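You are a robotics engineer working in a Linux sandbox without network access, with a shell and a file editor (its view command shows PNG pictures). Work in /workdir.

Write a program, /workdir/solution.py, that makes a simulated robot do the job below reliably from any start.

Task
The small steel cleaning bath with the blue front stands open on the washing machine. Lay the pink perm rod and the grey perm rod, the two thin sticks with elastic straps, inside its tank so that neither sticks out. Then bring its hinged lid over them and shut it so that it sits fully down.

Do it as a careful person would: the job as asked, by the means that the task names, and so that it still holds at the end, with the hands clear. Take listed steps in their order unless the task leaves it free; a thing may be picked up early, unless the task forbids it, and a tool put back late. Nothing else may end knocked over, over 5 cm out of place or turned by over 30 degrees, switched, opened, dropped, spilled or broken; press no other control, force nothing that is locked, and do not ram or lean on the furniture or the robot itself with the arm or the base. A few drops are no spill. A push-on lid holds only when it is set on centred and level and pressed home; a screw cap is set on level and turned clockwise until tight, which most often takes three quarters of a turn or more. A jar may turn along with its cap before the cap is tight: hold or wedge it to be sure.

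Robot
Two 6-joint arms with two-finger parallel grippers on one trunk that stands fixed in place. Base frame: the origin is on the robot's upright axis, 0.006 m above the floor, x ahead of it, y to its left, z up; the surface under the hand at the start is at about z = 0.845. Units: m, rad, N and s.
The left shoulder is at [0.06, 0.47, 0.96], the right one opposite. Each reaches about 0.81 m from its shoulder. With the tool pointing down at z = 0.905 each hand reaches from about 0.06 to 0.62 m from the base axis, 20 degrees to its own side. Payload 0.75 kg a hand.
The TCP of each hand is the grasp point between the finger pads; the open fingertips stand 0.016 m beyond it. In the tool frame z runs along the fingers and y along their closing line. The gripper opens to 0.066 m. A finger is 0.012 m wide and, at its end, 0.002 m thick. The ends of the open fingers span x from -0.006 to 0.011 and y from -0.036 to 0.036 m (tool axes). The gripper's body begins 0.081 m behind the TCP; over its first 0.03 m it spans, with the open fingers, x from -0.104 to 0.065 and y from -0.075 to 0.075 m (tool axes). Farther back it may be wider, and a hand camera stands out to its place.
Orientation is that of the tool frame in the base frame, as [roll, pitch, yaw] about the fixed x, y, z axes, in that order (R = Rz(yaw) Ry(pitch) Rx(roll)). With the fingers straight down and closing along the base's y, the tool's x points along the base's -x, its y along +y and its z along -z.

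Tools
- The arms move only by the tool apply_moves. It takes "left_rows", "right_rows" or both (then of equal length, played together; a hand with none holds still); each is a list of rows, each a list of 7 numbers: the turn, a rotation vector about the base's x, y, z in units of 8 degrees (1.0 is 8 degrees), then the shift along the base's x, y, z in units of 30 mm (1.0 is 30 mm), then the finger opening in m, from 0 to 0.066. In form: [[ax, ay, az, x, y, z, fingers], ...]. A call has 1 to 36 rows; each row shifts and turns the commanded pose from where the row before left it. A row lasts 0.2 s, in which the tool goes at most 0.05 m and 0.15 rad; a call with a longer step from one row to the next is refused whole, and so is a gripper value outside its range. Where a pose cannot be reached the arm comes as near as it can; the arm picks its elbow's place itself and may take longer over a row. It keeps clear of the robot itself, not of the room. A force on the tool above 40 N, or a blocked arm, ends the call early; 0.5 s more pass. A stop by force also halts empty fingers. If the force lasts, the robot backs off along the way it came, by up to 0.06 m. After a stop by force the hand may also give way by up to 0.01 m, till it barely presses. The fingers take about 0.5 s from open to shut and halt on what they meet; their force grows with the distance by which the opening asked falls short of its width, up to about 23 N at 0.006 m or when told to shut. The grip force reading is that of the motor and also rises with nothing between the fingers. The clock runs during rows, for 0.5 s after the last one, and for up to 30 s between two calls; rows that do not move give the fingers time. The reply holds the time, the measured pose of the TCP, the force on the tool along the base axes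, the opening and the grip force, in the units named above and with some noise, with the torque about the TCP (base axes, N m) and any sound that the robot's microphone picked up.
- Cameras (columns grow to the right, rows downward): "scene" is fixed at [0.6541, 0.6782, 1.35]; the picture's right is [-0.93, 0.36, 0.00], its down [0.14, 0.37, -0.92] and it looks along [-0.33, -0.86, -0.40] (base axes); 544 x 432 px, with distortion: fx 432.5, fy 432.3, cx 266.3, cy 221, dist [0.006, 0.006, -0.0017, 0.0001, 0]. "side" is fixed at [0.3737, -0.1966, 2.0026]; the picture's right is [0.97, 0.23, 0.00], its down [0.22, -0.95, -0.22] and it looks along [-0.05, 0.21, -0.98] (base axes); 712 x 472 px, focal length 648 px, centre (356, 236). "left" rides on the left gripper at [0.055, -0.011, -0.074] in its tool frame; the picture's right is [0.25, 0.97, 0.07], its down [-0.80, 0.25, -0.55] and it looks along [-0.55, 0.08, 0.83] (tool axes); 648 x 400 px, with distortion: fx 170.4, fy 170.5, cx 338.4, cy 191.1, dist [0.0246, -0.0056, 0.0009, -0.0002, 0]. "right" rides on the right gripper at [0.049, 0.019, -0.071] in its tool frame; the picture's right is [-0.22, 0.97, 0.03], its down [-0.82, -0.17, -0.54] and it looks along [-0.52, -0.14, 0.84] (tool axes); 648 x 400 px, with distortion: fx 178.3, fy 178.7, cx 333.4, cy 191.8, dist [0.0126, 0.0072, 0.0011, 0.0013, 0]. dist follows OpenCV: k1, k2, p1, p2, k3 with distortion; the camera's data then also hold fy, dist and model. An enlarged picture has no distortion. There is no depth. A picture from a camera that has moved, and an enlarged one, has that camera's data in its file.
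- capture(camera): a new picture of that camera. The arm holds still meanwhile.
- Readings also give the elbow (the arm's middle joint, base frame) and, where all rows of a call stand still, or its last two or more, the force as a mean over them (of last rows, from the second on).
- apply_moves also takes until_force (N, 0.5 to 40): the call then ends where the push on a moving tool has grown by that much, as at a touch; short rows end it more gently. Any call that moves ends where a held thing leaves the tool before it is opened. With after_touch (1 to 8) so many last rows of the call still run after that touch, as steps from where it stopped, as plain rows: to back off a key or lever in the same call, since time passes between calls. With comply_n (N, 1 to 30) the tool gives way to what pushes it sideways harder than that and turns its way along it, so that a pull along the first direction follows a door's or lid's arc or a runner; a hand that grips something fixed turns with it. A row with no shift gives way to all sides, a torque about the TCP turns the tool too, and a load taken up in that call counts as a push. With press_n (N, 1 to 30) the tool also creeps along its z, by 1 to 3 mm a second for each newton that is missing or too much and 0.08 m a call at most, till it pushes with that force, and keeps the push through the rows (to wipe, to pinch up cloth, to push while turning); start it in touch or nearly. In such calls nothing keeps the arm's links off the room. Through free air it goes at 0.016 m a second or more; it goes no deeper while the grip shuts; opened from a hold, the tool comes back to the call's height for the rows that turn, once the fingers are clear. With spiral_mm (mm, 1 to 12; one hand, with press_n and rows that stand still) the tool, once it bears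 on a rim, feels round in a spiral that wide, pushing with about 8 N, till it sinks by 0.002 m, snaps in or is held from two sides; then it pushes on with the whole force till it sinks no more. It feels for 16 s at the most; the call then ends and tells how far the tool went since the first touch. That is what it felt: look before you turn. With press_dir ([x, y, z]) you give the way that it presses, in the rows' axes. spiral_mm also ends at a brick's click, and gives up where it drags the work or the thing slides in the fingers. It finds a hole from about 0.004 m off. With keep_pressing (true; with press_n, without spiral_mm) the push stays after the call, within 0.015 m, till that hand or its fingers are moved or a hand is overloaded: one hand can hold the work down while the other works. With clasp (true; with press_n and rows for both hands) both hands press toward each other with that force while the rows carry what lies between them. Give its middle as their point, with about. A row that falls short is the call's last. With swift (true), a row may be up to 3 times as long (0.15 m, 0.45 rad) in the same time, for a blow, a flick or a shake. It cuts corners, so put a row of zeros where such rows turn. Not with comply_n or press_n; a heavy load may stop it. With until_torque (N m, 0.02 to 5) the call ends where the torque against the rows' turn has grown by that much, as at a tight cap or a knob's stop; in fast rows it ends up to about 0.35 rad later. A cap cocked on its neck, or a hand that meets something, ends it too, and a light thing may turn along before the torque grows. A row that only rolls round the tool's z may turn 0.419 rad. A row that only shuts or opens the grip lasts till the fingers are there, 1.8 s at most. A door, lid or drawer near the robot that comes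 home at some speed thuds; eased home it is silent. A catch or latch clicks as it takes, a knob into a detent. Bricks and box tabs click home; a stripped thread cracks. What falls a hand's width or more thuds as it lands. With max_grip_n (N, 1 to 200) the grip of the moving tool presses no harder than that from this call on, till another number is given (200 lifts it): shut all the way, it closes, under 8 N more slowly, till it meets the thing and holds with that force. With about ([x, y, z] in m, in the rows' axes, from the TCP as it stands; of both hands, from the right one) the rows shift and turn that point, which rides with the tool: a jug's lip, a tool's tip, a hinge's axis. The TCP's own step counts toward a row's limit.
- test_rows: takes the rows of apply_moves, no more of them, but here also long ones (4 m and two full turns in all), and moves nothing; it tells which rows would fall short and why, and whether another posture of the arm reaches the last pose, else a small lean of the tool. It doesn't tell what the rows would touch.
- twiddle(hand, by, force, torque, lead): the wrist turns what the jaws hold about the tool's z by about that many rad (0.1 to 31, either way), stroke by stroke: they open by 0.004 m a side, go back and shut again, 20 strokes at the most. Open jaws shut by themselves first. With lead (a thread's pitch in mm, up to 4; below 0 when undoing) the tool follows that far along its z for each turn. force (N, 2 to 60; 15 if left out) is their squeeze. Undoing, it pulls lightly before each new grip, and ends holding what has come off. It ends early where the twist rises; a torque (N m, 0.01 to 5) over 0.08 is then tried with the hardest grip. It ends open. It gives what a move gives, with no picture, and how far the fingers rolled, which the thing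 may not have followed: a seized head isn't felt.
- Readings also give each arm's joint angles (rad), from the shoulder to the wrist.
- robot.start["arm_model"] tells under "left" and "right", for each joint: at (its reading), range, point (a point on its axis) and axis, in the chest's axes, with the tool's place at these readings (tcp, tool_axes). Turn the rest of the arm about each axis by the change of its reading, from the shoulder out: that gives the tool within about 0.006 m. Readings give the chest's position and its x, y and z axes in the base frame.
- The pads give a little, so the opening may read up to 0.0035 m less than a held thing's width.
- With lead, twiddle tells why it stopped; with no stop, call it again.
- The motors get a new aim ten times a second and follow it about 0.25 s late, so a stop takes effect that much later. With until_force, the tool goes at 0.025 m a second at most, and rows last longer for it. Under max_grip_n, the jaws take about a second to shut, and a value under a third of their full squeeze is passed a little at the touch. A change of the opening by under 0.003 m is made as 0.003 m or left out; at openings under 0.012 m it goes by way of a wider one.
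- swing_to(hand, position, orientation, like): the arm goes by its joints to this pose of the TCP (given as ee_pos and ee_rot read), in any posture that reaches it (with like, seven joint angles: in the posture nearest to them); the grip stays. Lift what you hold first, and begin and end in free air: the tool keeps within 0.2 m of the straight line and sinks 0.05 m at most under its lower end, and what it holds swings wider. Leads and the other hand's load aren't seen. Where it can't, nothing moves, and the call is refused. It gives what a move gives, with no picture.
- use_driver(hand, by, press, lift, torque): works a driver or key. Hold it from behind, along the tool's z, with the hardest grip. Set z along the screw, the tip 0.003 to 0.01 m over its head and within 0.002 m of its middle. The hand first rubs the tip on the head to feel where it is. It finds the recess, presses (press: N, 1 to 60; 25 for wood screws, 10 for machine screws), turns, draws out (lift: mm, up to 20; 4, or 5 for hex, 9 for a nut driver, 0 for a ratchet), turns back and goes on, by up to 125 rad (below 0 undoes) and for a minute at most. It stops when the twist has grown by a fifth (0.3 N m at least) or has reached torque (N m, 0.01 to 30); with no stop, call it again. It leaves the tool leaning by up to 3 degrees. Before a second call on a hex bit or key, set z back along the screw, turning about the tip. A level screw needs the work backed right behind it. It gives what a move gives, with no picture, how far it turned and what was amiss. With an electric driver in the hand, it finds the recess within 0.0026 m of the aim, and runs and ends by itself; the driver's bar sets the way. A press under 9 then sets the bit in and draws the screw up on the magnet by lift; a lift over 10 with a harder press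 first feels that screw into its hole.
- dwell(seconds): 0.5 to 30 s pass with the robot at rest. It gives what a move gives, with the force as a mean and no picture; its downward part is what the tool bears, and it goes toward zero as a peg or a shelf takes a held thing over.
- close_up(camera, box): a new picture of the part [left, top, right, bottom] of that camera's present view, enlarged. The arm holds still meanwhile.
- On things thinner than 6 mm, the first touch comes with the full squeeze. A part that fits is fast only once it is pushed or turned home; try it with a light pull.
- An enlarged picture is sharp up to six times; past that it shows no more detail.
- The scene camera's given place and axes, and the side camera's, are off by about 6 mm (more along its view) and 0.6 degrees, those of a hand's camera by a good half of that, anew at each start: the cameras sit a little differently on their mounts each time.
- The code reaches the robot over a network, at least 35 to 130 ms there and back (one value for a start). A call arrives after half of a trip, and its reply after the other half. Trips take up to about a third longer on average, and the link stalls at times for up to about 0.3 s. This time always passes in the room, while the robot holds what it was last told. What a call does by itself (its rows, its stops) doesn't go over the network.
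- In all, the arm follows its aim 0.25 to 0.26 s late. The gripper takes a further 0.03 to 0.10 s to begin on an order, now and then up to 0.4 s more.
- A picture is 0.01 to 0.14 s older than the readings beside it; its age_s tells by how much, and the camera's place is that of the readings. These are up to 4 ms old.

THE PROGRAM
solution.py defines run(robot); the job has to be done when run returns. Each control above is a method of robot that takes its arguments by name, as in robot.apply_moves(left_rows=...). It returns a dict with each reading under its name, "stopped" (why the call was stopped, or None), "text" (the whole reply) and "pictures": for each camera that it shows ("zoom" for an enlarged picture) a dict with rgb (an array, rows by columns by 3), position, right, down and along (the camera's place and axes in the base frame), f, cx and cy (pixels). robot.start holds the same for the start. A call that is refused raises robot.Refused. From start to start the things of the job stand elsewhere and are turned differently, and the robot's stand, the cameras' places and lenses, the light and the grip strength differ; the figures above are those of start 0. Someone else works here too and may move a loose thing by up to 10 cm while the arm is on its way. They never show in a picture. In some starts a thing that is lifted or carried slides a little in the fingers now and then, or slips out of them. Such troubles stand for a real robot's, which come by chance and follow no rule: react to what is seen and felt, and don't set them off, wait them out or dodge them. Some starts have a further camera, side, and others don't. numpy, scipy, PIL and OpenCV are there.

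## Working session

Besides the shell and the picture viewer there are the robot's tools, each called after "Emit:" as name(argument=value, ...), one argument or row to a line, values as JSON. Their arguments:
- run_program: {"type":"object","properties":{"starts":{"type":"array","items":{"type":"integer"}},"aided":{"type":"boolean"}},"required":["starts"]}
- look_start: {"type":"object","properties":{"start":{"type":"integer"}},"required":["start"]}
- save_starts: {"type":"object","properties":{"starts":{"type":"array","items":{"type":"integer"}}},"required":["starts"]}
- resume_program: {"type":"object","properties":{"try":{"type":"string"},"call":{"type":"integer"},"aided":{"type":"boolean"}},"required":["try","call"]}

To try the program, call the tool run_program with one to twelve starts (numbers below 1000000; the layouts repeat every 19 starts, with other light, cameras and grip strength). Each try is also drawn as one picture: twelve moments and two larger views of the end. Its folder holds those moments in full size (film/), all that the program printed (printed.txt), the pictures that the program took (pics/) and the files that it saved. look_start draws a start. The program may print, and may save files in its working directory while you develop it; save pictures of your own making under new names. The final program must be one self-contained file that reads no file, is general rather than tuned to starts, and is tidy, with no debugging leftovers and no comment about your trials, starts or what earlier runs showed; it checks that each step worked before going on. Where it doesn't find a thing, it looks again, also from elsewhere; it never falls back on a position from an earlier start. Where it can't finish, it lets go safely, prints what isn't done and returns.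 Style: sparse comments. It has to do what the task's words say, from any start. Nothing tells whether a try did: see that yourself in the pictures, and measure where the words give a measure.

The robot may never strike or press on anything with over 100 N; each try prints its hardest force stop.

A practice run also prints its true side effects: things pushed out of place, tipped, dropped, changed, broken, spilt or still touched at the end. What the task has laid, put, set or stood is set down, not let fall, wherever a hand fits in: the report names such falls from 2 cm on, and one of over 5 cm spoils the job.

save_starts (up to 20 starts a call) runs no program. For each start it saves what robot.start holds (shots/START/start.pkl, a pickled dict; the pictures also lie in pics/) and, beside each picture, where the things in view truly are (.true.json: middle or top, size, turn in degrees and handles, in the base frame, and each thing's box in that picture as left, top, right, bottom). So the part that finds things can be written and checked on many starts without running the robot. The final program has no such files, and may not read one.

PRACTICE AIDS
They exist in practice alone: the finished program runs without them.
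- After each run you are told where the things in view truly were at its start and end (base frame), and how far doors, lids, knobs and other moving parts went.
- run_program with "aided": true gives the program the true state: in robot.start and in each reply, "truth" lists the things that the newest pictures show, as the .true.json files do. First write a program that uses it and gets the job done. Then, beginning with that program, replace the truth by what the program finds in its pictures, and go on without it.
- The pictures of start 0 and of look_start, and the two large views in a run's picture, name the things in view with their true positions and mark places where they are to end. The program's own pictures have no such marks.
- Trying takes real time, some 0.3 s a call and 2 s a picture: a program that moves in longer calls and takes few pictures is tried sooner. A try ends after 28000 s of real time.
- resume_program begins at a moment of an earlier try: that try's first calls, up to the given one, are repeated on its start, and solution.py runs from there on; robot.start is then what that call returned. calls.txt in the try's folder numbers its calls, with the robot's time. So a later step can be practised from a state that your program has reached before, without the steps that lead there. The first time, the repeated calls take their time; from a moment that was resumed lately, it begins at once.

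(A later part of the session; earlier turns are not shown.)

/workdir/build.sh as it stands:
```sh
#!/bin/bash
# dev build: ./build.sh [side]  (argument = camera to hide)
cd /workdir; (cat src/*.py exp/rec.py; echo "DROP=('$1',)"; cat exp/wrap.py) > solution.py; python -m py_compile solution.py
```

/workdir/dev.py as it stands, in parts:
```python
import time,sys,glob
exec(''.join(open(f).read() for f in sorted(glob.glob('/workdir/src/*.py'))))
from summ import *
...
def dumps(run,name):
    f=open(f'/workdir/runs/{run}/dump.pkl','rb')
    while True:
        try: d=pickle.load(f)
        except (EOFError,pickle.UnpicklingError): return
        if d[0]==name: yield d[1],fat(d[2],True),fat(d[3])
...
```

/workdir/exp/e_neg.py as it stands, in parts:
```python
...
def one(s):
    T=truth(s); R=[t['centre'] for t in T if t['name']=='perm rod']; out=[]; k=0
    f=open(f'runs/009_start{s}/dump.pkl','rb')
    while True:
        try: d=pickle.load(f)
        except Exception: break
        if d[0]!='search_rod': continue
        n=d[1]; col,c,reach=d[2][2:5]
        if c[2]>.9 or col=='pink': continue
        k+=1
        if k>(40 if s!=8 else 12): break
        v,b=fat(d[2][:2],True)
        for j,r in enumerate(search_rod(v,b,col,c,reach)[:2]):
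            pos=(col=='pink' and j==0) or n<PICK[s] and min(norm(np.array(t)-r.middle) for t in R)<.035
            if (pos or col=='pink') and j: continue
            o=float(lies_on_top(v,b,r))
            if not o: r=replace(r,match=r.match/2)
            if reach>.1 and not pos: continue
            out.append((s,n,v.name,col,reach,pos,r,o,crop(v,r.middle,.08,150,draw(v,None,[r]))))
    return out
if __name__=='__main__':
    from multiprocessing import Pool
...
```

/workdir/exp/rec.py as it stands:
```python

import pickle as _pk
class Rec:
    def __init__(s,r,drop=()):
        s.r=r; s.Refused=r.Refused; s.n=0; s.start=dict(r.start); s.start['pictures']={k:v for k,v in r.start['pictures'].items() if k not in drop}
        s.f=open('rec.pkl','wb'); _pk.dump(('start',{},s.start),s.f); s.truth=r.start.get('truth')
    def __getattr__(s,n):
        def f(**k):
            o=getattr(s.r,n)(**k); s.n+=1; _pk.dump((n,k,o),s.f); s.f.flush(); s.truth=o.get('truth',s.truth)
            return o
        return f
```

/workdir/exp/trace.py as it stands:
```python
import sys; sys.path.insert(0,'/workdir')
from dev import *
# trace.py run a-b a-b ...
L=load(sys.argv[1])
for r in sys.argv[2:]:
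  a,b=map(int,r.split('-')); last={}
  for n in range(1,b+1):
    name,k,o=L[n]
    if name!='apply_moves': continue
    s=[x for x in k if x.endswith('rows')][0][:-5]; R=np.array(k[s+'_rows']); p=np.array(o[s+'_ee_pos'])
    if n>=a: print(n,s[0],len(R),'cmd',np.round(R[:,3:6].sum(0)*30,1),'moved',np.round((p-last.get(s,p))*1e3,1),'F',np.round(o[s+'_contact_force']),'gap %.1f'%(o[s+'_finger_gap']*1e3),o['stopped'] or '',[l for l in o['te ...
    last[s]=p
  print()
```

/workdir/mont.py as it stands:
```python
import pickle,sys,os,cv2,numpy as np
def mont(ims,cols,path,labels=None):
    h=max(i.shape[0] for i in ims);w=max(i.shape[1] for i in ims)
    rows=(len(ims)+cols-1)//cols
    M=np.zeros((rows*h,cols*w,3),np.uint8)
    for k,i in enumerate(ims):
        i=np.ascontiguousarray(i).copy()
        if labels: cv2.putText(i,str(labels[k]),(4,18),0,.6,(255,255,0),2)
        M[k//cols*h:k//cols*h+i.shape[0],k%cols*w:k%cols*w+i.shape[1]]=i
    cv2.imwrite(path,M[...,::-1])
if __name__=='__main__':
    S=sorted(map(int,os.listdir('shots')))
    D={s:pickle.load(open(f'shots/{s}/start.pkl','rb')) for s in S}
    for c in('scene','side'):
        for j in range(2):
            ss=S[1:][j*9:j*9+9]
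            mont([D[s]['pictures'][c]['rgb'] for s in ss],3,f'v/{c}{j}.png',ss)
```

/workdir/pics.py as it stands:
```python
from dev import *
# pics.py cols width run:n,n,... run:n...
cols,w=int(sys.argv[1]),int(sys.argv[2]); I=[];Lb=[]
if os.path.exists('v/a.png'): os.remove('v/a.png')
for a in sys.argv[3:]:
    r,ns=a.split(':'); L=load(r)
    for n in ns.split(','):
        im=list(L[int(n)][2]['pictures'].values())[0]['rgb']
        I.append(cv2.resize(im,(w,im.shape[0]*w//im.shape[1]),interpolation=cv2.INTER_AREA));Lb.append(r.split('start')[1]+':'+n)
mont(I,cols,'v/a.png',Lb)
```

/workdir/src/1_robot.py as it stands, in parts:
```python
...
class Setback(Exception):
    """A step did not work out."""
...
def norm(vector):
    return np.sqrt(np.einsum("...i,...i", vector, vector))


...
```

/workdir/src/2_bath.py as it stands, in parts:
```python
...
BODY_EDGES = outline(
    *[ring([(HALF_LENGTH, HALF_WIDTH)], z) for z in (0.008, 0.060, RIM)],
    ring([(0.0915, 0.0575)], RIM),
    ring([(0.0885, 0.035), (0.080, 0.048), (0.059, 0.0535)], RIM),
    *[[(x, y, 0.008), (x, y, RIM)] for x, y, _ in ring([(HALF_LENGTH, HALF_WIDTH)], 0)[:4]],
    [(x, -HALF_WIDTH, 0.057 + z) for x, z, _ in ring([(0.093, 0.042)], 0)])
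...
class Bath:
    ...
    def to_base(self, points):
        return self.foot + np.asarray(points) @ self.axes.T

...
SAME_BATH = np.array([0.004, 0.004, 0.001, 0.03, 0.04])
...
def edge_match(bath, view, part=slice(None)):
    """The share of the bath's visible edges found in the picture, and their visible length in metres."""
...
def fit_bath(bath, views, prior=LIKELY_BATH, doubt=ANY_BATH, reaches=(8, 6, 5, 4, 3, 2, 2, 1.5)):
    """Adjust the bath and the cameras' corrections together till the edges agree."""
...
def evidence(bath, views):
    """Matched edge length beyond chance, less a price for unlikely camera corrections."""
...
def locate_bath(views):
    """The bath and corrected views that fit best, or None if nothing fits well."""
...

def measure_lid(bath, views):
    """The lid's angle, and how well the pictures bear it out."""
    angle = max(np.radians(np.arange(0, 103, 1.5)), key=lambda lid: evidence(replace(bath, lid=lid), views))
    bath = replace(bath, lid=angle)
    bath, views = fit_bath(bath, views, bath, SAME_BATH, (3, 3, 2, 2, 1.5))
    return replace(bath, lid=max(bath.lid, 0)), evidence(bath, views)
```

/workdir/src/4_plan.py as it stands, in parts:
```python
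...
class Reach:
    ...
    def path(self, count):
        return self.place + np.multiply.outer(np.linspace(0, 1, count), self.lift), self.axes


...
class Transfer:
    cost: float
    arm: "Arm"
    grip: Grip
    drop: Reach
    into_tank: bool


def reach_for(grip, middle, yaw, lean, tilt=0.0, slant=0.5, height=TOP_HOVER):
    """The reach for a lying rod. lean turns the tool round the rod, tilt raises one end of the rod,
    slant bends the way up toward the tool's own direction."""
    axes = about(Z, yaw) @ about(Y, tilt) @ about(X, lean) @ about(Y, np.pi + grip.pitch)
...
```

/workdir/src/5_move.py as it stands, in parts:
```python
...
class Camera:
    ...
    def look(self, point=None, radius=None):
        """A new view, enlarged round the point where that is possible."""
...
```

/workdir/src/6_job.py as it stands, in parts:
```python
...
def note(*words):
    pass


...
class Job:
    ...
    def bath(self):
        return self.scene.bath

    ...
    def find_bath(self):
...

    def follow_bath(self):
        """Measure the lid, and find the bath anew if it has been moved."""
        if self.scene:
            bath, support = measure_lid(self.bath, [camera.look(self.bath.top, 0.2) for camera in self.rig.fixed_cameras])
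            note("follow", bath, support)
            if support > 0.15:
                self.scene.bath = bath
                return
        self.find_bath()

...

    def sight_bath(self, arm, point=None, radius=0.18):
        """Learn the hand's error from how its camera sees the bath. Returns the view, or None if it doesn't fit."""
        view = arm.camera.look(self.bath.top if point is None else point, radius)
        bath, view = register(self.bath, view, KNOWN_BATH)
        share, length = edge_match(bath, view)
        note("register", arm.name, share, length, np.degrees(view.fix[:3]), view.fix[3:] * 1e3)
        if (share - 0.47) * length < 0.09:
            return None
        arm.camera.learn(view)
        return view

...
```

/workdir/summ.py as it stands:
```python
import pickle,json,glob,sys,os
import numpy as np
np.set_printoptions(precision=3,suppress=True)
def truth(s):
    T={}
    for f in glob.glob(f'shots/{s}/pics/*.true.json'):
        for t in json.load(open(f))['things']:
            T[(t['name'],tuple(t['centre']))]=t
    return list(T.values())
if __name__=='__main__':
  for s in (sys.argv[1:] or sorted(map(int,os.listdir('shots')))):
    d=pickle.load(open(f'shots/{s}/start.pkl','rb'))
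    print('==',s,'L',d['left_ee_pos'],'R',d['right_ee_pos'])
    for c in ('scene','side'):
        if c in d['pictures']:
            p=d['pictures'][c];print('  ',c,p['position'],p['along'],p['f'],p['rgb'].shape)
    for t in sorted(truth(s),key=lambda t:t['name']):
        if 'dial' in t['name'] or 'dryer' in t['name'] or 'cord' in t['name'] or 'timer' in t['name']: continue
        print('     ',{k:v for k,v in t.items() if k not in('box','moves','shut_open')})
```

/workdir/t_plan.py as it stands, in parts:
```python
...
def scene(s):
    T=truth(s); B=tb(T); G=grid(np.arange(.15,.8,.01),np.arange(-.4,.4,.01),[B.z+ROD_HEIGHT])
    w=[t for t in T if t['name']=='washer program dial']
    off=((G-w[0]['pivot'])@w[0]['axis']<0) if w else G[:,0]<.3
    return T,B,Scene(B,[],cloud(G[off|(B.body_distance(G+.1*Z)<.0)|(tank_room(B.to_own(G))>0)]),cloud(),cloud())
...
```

```bash
cd /workdir && python - <<'E'
p='/workdir/src/4_plan.py'; s=open(p).read()
s=s.replace('''    into_tank: bool
''','''    into_tank: bool

    @property
    def middle(self):
        return self.drop.place + self.drop.axes @ self.grip.middle
''');open(p,'w').write(s)
E
export OMP_NUM_THREADS=1; cat > exp/e_move.py <<'E'
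import sys; sys.path.insert(0,'/workdir')
from dev import *
def one(run):
    out=''
    for n,(b,views),(b2,sup) in dumps(run,'measure_lid'):
        for v in views:
            def sh(bb):
                f,(w,)=fit_bath(bb,[v],bb,SAME_BATH,(3,3,2,2)); return edge_match(f,w)[0]
            out+=f'{run} {v.name} true {sh(b2):.2f} '
            for d in (.015,.03,.05,.08):
                S=[sh(replace(b2,x=b2.x+d*np.cos(a+b2.yaw),y=b2.y+d*np.sin(a+b2.yaw))) for a in np.arange(8)*np.pi/4]
                out+=f'| {d} {np.median(S):.2f} {max(S):.2f}'
            out+='\n'
        return out
if __name__=='__main__':
    from multiprocessing import Pool
    print(''.join(Pool(2).map(one,[f'009_start{s}' for s in(2,8,9,14,16,18)])))
E
python exp/e_move.py; grep -h watch runs/00[789]*/log.txt | awk '{printf "%s ",$4}'
```

```text
009_start2 scene true 0.82 | 0.015 0.57 0.76| 0.03 0.28 0.42| 0.05 0.14 0.40| 0.08 0.16 0.30
009_start2 side true 0.83 | 0.015 0.41 0.59| 0.03 0.40 0.47| 0.05 0.24 0.41| 0.08 0.12 0.34
009_start8 scene true 0.79 | 0.015 0.52 0.71| 0.03 0.33 0.55| 0.05 0.15 0.37| 0.08 0.12 0.33
009_start8 side true 0.83 | 0.015 0.43 0.62| 0.03 0.33 0.51| 0.05 0.23 0.38| 0.08 0.12 0.31
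009_start9 scene true 0.78 | 0.015 0.45 0.68| 0.03 0.27 0.40| 0.05 0.15 0.31| 0.08 0.07 0.29
009_start9 side true 0.80 | 0.015 0.53 0.72| 0.03 0.31 0.56| 0.05 0.22 0.50| 0.08 0.19 0.35
009_start14 scene true 0.81 | 0.015 0.32 0.60| 0.03 0.29 0.51| 0.05 0.27 0.51| 0.08 0.23 0.42
009_start14 side true 0.81 | 0.015 0.47 0.59| 0.03 0.29 0.49| 0.05 0.19 0.42| 0.08 0.13 0.31
009_start16 scene true 0.52 | 0.015 0.37 0.51| 0.03 0.19 0.35| 0.05 0.06 0.29| 0.08 0.10 0.27
009_start16 side true 0.82 | 0.015 0.42 0.64| 0.03 0.37 0.50| 0.05 0.17 0.43| 0.08 0.13 0.35
009_start18 scene true 0.85 | 0.015 0.44 0.67| 0.03 0.23 0.42| 0.05 0.19 0.40| 0.08 0.16 0.35
009_start18 side true 0.84 | 0.015 0.46 0.63| 0.03 0.32 0.60| 0.05 0.19 0.52| 0.08 0.14 0.40

0.7492 0.7625 0.7555 0.743 0.7447 0.7437 0.728 0.7322 0.7777 0.7766 0.7556 0.7214 0.7548 0.7647 0.7458 0.7372 0.7565 
```

```bash
cd /workdir && cat > exp/ed.py <<'E'
def sub(path,*pairs):
    s=open(path).read()
    for a,b in pairs:
        assert s.count(a)==1,(path,a,s.count(a))
        s=s.replace(a,b)
    open(path,'w').write(s)
def between(path,a,b):
    s=open(path).read(); i=s.index(a); return s[i:s.index(b,i)] if b else s[i:]
P1,P2,P3,P4,P5,P6=sorted(__import__('glob').glob('/workdir/src/*.py'))
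E
python - <<'E'
exec(open('/workdir/exp/ed.py').read())
sub(P6,(between(P6,"    def follow_bath","    def sight_bath"),'''    def bath_has_moved(self):
        views = [self.rig.fixed_cameras[-1].look(self.bath.top, 0.3)]
        stayed, fitted = fit_bath(self.bath, views, self.bath, SAME_BATH, (3, 3, 2, 2))
        note("watch", *edge_match(stayed, *fitted))
        found = edge_match(stayed, *fitted)[0] < 0.65 and locate_bath(views)
        return (found and evidence(*found) > evidence(stayed, fitted) + 0.15
                and norm(found[0].to_base(BODY_EDGES[0]) - self.bath.to_base(BODY_EDGES[0])).max() > 0.012)

    def watch_bath(self):
        if self.bath_has_moved():
            raise Setback("the bath is not where it was")

    def follow_bath(self):
        """Find the bath anew if it has been moved, and measure its lid."""
        if not self.scene or self.bath_has_moved():
            self.find_bath()
        self.scene.bath = measure_lid(self.bath, [camera.look(self.bath.top, 0.2) for camera in self.rig.fixed_cameras])
        note("follow", self.bath)

'''))
sub(P2,('''    """The lid's angle, and how well the pictures bear it out."""''','''    """The bath with its lid at the angle that the pictures show."""'''),
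('''    bath, views = fit_bath(bath, views, bath, SAME_BATH, (3, 3, 2, 2, 1.5))
    return replace(bath, lid=max(bath.lid, 0)), evidence(bath, views)''','''    bath, _ = fit_bath(bath, views, bath, SAME_BATH, (3, 3, 2, 2, 1.5))
    return replace(bath, lid=max(bath.lid, 0))'''))
E
./build.sh
```

```text
(no output)
```

Emit:
run_program(
  starts=[3,4],
)

```text
start 3: the program ran to its end; ended at 909 s after 421 calls; force stops 0; side effects: none; picture: runs/010_start3/film.png
truly, at the start (base frame, m): perm rod middle [0.433, 0.162, 0.86], turned 170.0 degrees; ultrasonic bath middle [0.517, 0.036, 0.914], turned 14.0 degrees; perm rod middle [0.567, -0.264, 0.86], turned 42.0 degrees; ultrasonic bath lid middle [0.5, 0.101, 1.051], turned to 92.5 degrees (shut 0.0, open 100.0); tumble dryer water tank middle [0.398, -0.499, 0.771], slid to 0.0 (shut 0.0, open 0.2); tumble dryer program dial middle [0.334, -0.689, 0.779], turned to -0.0 degrees (shut 0.0, open 315.0)
truly, at the end (base frame, m): perm rod middle [0.338, 0.147, 0.859], turned -111.0 degrees; ultrasonic bath middle [0.527, 0.063, 0.914], turned -1.0 degrees; perm rod middle [0.445, 0.194, 0.859], turned -7.0 degrees; ultrasonic bath lid middle [0.527, 0.059, 0.979], turned to -0.0 degrees (shut 0.0, open 100.0)
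truly, parts that move: ultrasonic bath lid turns from 0 (shut) to 100 (open) degrees: 92.5 at the start, -0 to 92.5 on the way, -0 at the end; tumble dryer water tank slides from 0 (shut) to 200 (open) mm: 0 at the start, 0 to 0 on the way, 0 at the end; tumble dryer program dial turns from 0 (shut) to 315 (open) degrees: -0 at the start, -0 to -0 on the way, -0 at the end; ultrasonic bath timer turns from 0 (shut) to 240 (open) degrees: 0 at the start, 0 to 0 on the way, 0 at the end; washer soap drawer slides from 0 (shut) to 200 (open) mm: 0 at the start, 0 to 0 on the way, 0 at the end; washer program dial turns from 0 (shut) to 315 (open) degrees: -0 at the start, -0 to -0 on the way, -0 at the end; washer power button slides from 0 (shut) to 2 (open) mm: -0 at the start, -0 to -0 on the way, -0 at the end; washer start button slides from 0 (shut) to 2 (open) mm: -0 at the start, -0 to -0 on the way, -0 at the end
Setback: the left hand does not see the bath where it should be
Setback: the bath is not to be seen
Setback: the left hand does not see the bath where it should be
Setback: the rod does not get down to its place
Setback: the fingers do not get down to the grey rod
Setback: the rod does not get down to its place
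Setback: the right hand does not see the bath where it should be
Setback: the rod does not get down to its place
Setback: the left hand does not see the bath where it should be
Setback: the left hand does not see the bath where it should be
Setback: the rod does not get down to its place
Not done: the pink rod is not in the tank.
Not done: the grey rod is not in the tank.
Not done: the lid is not fully shut.

start 4: the program ran to its end; ended at 468 s after 226 calls; force stops 0; side effects: none; picture: runs/010_start4/film.png
truly, at the start (base frame, m): perm rod middle [0.503, -0.12, 0.856], turned -157.0 degrees; ultrasonic bath middle [0.535, 0.034, 0.91], turned -120.0 degrees; perm rod middle [0.412, 0.283, 0.856], turned 151.0 degrees; ultrasonic bath lid middle [0.601, -0.004, 1.046], turned to 100.0 degrees (shut 0.0, open 100.0); ultrasonic bath timer middle [0.444, 0.03, 0.904], turned to 0.0 degrees (shut 0.0, open 240.0); tumble dryer water tank middle [0.382, -0.416, 0.767], slid to 0.0 (shut 0.0, open 0.2); tumble dryer program dial middle [0.314, -0.605, 0.775], turned to -0.0 degrees (shut 0.0, open 315.0); washer soap drawer middle [0.362, 0.221, 0.768], slid to 0.0 (shut 0.0, open 0.2); washer program dial middle [0.285, 0.034, 0.775], turned to -0.0 degrees (shut 0.0, open 315.0)
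truly, at the end (base frame, m): perm rod middle [0.537, -0.002, 0.941], turned -140.0 degrees; ultrasonic bath middle [0.525, 0.034, 0.91], turned -120.0 degrees; perm rod middle [0.552, 0.041, 0.941], turned 48.0 degrees; ultrasonic bath lid middle [0.522, 0.036, 0.976], turned to -0.0 degrees (shut 0.0, open 100.0)
truly, parts that move: ultrasonic bath lid turns from 0 (shut) to 100 (open) degrees: 100 at the start, -0 to 100 on the way, -0 at the end; ultrasonic bath timer turns from 0 (shut) to 240 (open) degrees: 0 at the start, 0 to 0 on the way, 0 at the end; tumble dryer water tank slides from 0 (shut) to 200 (open) mm: 0 at the start, 0 to 0 on the way, 0 at the end; tumble dryer program dial turns from 0 (shut) to 315 (open) degrees: -0 at the start, -0 to -0 on the way, -0 at the end; washer soap drawer slides from 0 (shut) to 200 (open) mm: 0 at the start, 0 to 0 on the way, 0 at the end; washer program dial turns from 0 (shut) to 315 (open) degrees: -0 at the start, -0 to -0 on the way, -0 at the end; washer power button slides from 0 (shut) to 2 (open) mm: -0 at the start, -0 to -0 on the way, -0 at the end; washer start button slides from 0 (shut) to 2 (open) mm: -0 at the start, -0 to -0 on the way, -0 at the end
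Setback: the bath is not where it was
Setback: the bath is not where it was
Both rods lie in the tank and the lid is shut.
```

```bash
cd /workdir && grep -v mugs runs/010_start3/log.txt | cut -c1-140 | head -48; echo; grep -E "SETBACK|bath|watch" runs/010_start4/log.txt | cut -c1-140
```

```text
  4  13s bath <bath [0.524 0.019 0.853] 14.2 lid 93.8> ((0.7256 3.503) (0.6604 2.695))
  6  24s register left 0.655 2.523 [ 5.3 -2.4 -2. ] [11.4 -5.3 -1.9]
  9  37s register right 0.7593 3.426 [ 0.7  2.9 -0.3] [  7.6 -22.3   6.2]
 12  49s spot side <pink [0.44  0.145 0.861] 170 h37.3 m0.87>
 14  57s register left 0.7039 0.6838 [-0.3  1.2 -2.1] [-9.7 -5.8 -1.4]
 15  59s spot left <pink [0.44  0.147 0.861] 171 h37.8 m0.89>
 15  59s cord 1024 0.01342
 17  69s register left 0.6024 1.93 [-1.2 -1.7  1.6] [ 5.4  7.2 12.3]
 18  72s spot left <pink [0.441 0.148 0.861] 169 h38.1 m0.91>
 18  72s cord 889 0.08028
 18  72s rod <pink [0.44  0.146 0.861] 171 h37.8 m0.88>
 18  76s plan left 0.1686 4.161 <off 0 pitch 30> True 0.005434
 20  90s spot left <pink [0.439 0.153 0.861] 172 h42.1 m0.82>
 20  90s hover off [-0.3  7.4  0. ] 1.079 lean 0 fix [ 1.4 -7.9 -9.8]
 23  94s spot left <pink [0.44  0.145 0.861] 172 h38.9 m0.82>
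 23  94s hover off [ 0.772 -0.266  0.   ] 0.4488 lean 0 fix [-0.6  0.1 -1.8]
 24  95s watch 0.6808 2.685
 34 106s touch 0.003015
 35 108s gap 0.0112
 41 126s register left 0.74 1.055 [0.387 0.207 0.347] [-1.1  4.7  2.1]
 42 128s watch 0.63 2.342
 48 171s register left 0.3366 0.8877 [-1.484  0.11   0.117] [ -0.3 -13.5  -2.8]
 48 171s SETBACK the left hand does not see the bath where it should be
 53 179s watch 0.09689 2.278
 58 218s SETBACK the bath is not to be seen
 59 227s watch 0.09586 2.695
 61 240s bath <bath [0.536 0.043 0.843] 178.4 lid 89.7> ((0.5389 2.549) (0.4916 3.544))
 63 248s follow <bath [0.536 0.044 0.843] 178.5 lid 88.0>
 63 251s plan left 0 1.29 <off 0 pitch 30> True 0.01535
 65 265s register left 0.1378 0.964 [ 0.  -1.7  0.5] [18.5 -1.1  0.8]
 66 266s watch 0.2038 2.51
 68 282s register left 0.3146 1.338 [-1.6  2.1 -0.5] [-18.8 -18.8  -9.1]
 68 282s SETBACK the left hand does not see the bath where it should be
 73 290s watch 0.248 2.256
 75 298s follow <bath [0.535 0.044 0.843] 178.2 lid 0.0>
 75 304s plan left 0 18.07 <off 0 pitch 30> True -0.001631
 78 328s register left 0.6112 0.5063 [ 0.147  0.402 -0.756] [ -0.6  -1.1 -14.2]
 79 329s watch 0.4655 1.41
 82 350s register left 0.6743 0.5214 [-0.14   0.193 -0.705] [  2.9  -1.3 -13. ]
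 85 360s drop left 0.05462 [-13.    1.3  54.6] gap 0.0109
 85 360s SETBACK the rod does not get down to its place
 90 371s watch 0.4224 1.846
 92 379s follow <bath [0.534 0.044 0.843] 178.4 lid 5.0>
106 417s drop left -0.004288 [ 0.9  0.2 -4.3] gap 0.0109
115 440s spot side <grey [ 0.575 -0.289  0.851] 42 h37.6 m0.90>
117 449s register right 0.4366 1.625 [-0.559  0.419  0.949] [-7.7  6.6 -1.4]
118 451s spot right <grey [ 0.573 -0.283  0.851] 43 h38.7 m0.75>
118 451s cord 2 0.147

  4  13s bath <bath [0.538 0.048 0.845] -120.5 lid 101.2> ((0.6912 2.218) (0.7185 2.605))
 28 113s watch 0.7451 2.605
 51 150s watch 0.699 1.997
 91 280s watch 0.6006 2.603
 91 282s SETBACK the bath is not where it was
 97 298s watch 0.598 2.603
 99 309s bath <bath [0.534 0.042 0.846] -122.7 lid 99.1> ((0.6153 2.385) (0.7361 2.55))
101 316s follow <bath [0.534 0.042 0.846] -122.7 lid 99.1>
119 391s watch 0.741 2.55
136 430s watch 0.6974 2.252
165 518s watch 0.5245 2.555
165 521s SETBACK the bath is not where it was
172 542s watch 0.5356 2.555
174 554s bath <bath [0.528 0.047 0.847] -120.6 lid 100.6> ((0.5852 2.327) (0.7405 2.388))
176 561s follow <bath [0.528 0.047 0.847] -120.6 lid 99.0>
181 585s watch 0.7381 2.553
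195 616s watch 0.6037 2.434
197 624s follow <bath [0.528 0.047 0.847] -120.4 lid 52.3>
203 656s watch 0.708 2.092
224 711s watch 0.5054 2.734
226 719s follow <bath [0.528 0.047 0.847] -120.5 lid 0.8>
```

View /workdir/runs/010_start3/film.png

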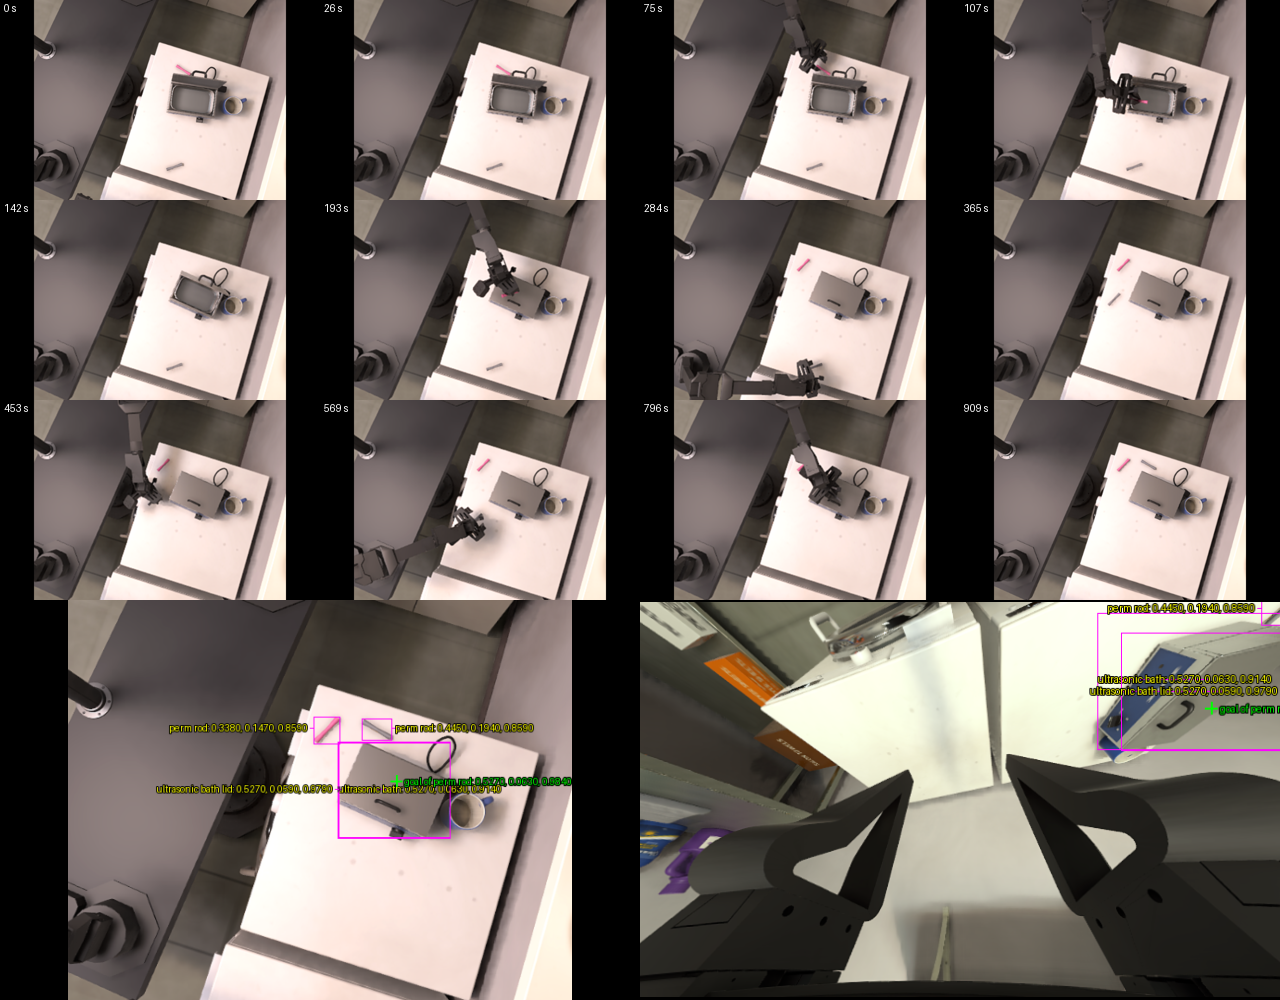

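```bash
cd /workdir && python exp/trace.py 010_start3 36-52; python pics.py 2 700 010_start3:41,42,48,53; grep -v mugs runs/010_start4/log.txt | cut -c1-140 | grep -E "plan|register|drop|touch|slide"
```

```text
36 l 2 cmd [-2.6  0.4  9.7] moved [-0.8  1.1  0.1] F [ 1.  0. -1.] gap 11.2  
37 l 3 cmd [-5.3 -0.3 22.6] moved [-4.9  5.7 11.4] F [ 9. -9. -7.] gap 11.1  
38 l 4 cmd [-5.8 -5.4 30.7] moved [-7.7 -4.8 28.8] F [  1.   1. -11.] gap 11.1  
39 l 3 cmd [-4.1  0.3 24.6] moved [-2.6 -0.1 24. ] F [ -1.  -0. -10.] gap 11.1  
40 l 29 cmd [  19.5 -147.1   95.3] moved [  19.7 -149.   107.4] F [-13.  24.  -8.] gap 11.1  
43 l 25 cmd [ 46.9   4.6 -25.7] moved [ 27.1 -11.  -12.1] F [-26.  17.   2.] gap 11.1  
44 l 3 cmd [21.4 14.3 -9.6] moved [15.8  6.8 -5.5] F [-30.  17.   4.] gap 11.1  
45 l 2 cmd [ 5.6  7.5 -4.2] moved [15.2 14.9 -8.5] F [-2. -8. 10.] gap 11.1  
46 l 2 cmd [-9.7 -7.4  4.1] moved [ 4.7  4.5 -9.8] F [-5.  6.  1.] gap 11.1  
47 l 3 cmd [-14.5 -11.9  13.9] moved [-10.5 -10.4   7.2] F [-11.  20. -10.] gap 11.1  
49 l 2 cmd [-4.4 -0.4 11.8] moved [-3.6 -0.1 15.8] F [-13.  24.  -9.] gap 11.1  
50 l 2 cmd [-6.7 -0.8 11.8] moved [-5.8 -0.5 14.4] F [-14.  26. -11.] gap 11.1  
51 l 3 cmd [-9.8 -1.1 21. ] moved [-10.7  -1.1  22.8] F [-14.  27. -10.] gap 11.1  
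52 l 3 cmd [-9.5 -0.9 25.8] moved [-10.4  -2.8  26.9] F [-7. 14. -6.] gap 11.1  

  6  24s register left 0.7172 3.175 [ 2.9 -2.3  1.4] [-4.4  7.  -4.3]
  9  37s register right 0.7451 2.608 [ 2.8  0.8 -0.3] [-5.7  7.8 -2. ]
 14  58s register right 0.7467 1.526 [ 0.139  0.229 -0.665] [ 1.9 -0.3 -2.3]
 17  71s register right 0.6607 2.413 [-2.4  0.3 -1.7] [ 6.1 12.4  3.7]
 20  83s register right 0.665 1.658 [ 1.5 -1.2  1.6] [ -5.8 -15.9   3.8]
 21  91s plan right 0.1645 4.034 <off -9 pitch 30> True 0.004721
 39 125s touch 0.001648
 40 127s slide [-0.01  0.    0.  ]
 50 149s register right 0.7948 1.241 [-0.1  1.8 -0.1] [2.3 1.1 1. ]
 53 158s register right 0.8081 1.132 [0.511 0.385 0.117] [ 1.4 -2.2  1.2]
 64 183s drop left 0.004108 [1.4 1.6 4.1] gap 0.0112
 71 196s register right 0.8242 1.295 [ 0.414 -0.602  1.363] [ 3.5  4.3 -1.8]
 77 225s register left 0.6925 1.806 [0.934 1.36  0.483] [-2.3  5.3 -4.2]
 80 236s register left 0.6671 2.377 [-5.2 -2.5 -2. ] [ -0.8 -12.8   5.5]
 83 249s register left 0.7391 3.505 [3.5 6.9 2. ] [-10.8   9.9  -9.7]
 84 257s plan left 0.3711 4.211 <off -5 pitch -12> True 0.009833
105 331s register left 0.6878 1.679 [ 1.8 -4.1 -2.2] [-11.9  11.6 -15.7]
108 343s register left 0.656 2.325 [-5.7 -2.  -1.9] [-10.4  -3.1   8.4]
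111 357s register left 0.7253 3.249 [4.5 5.7 2.1] [  0.9  11.1 -14.2]
112 364s plan left 0.00658 2.575 <off -10 pitch -12> True 0.01087
128 405s touch 0.009956
135 428s register left 0.7826 1.781 [-0.4 -1.8 -2.1] [-2.1 -0.6  3. ]
138 439s register left 0.7825 1.671 [-1.387 -0.715  0.481] [-2.5  0.5 -3.4]
150 465s drop left 0.0003055 [-0.206  0.216  0.305] gap 0.0112
157 480s register left 0.7515 1.525 [ 1.7 -3.   0.2] [-2.9 -6.7  1. ]
158 483s register left 0.7625 1.65 [ 0.127 -1.003  0.877] [-3.6 -1.3 -0.7]
161 505s register right 0.7835 2.673 [-0.6  0.  -3. ] [-13.8  -4.7  -0. ]
178 574s register right 0.7812 2.629 [-0.1 -0.3  1.6] [-3.8  1.2  1.3]
199 637s register right 0.7473 2.543 [-0.548 -0.153  0.049] [10.7 -6.1  0.6]
```

View /workdir/v/a.png

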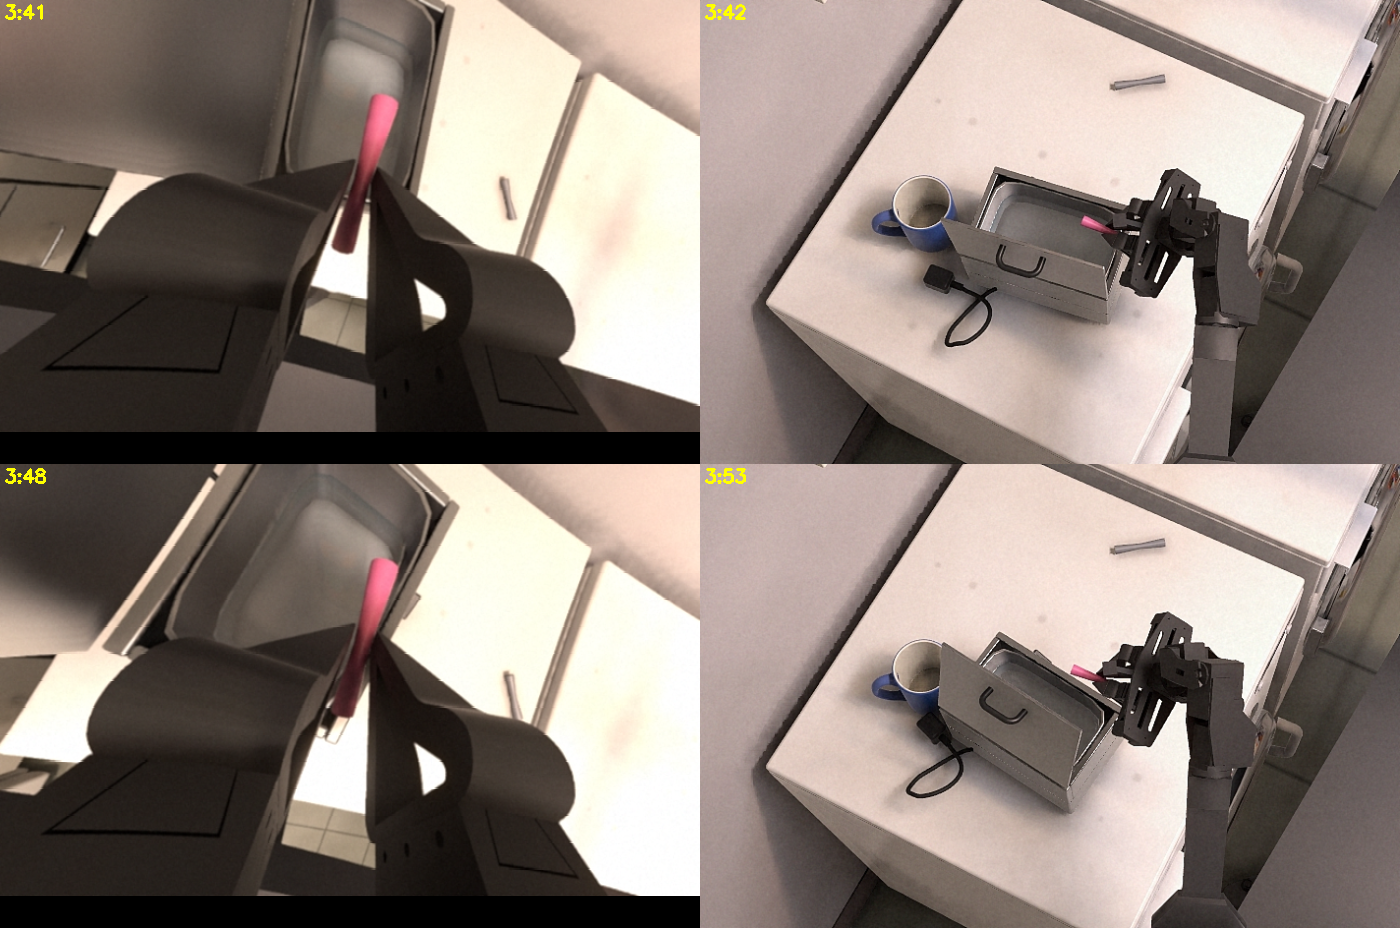

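```bash
cd /workdir && ls && wc -l src/*.py && cat build.sh
```

```text
__pycache__
build.sh
dev.py
exp
meas.py
mont.py
o.txt
pics
pics.py
rect.py
runs
set
shots
show.py
solution.py
src
start0
summ.py
t_bath.py
t_plan.py
t_rod.py
v
  192 src/1_robot.py
  346 src/2_bath.py
  203 src/3_rods.py
  300 src/4_plan.py
  190 src/5_move.py
  411 src/6_job.py
 1642 total
#!/bin/bash
# dev build: ./build.sh [side]  (argument = camera to hide)
cd /workdir; (cat src/*.py exp/rec.py; echo "DROP=('$1',)"; cat exp/wrap.py) > solution.py; python -m py_compile solution.py
```

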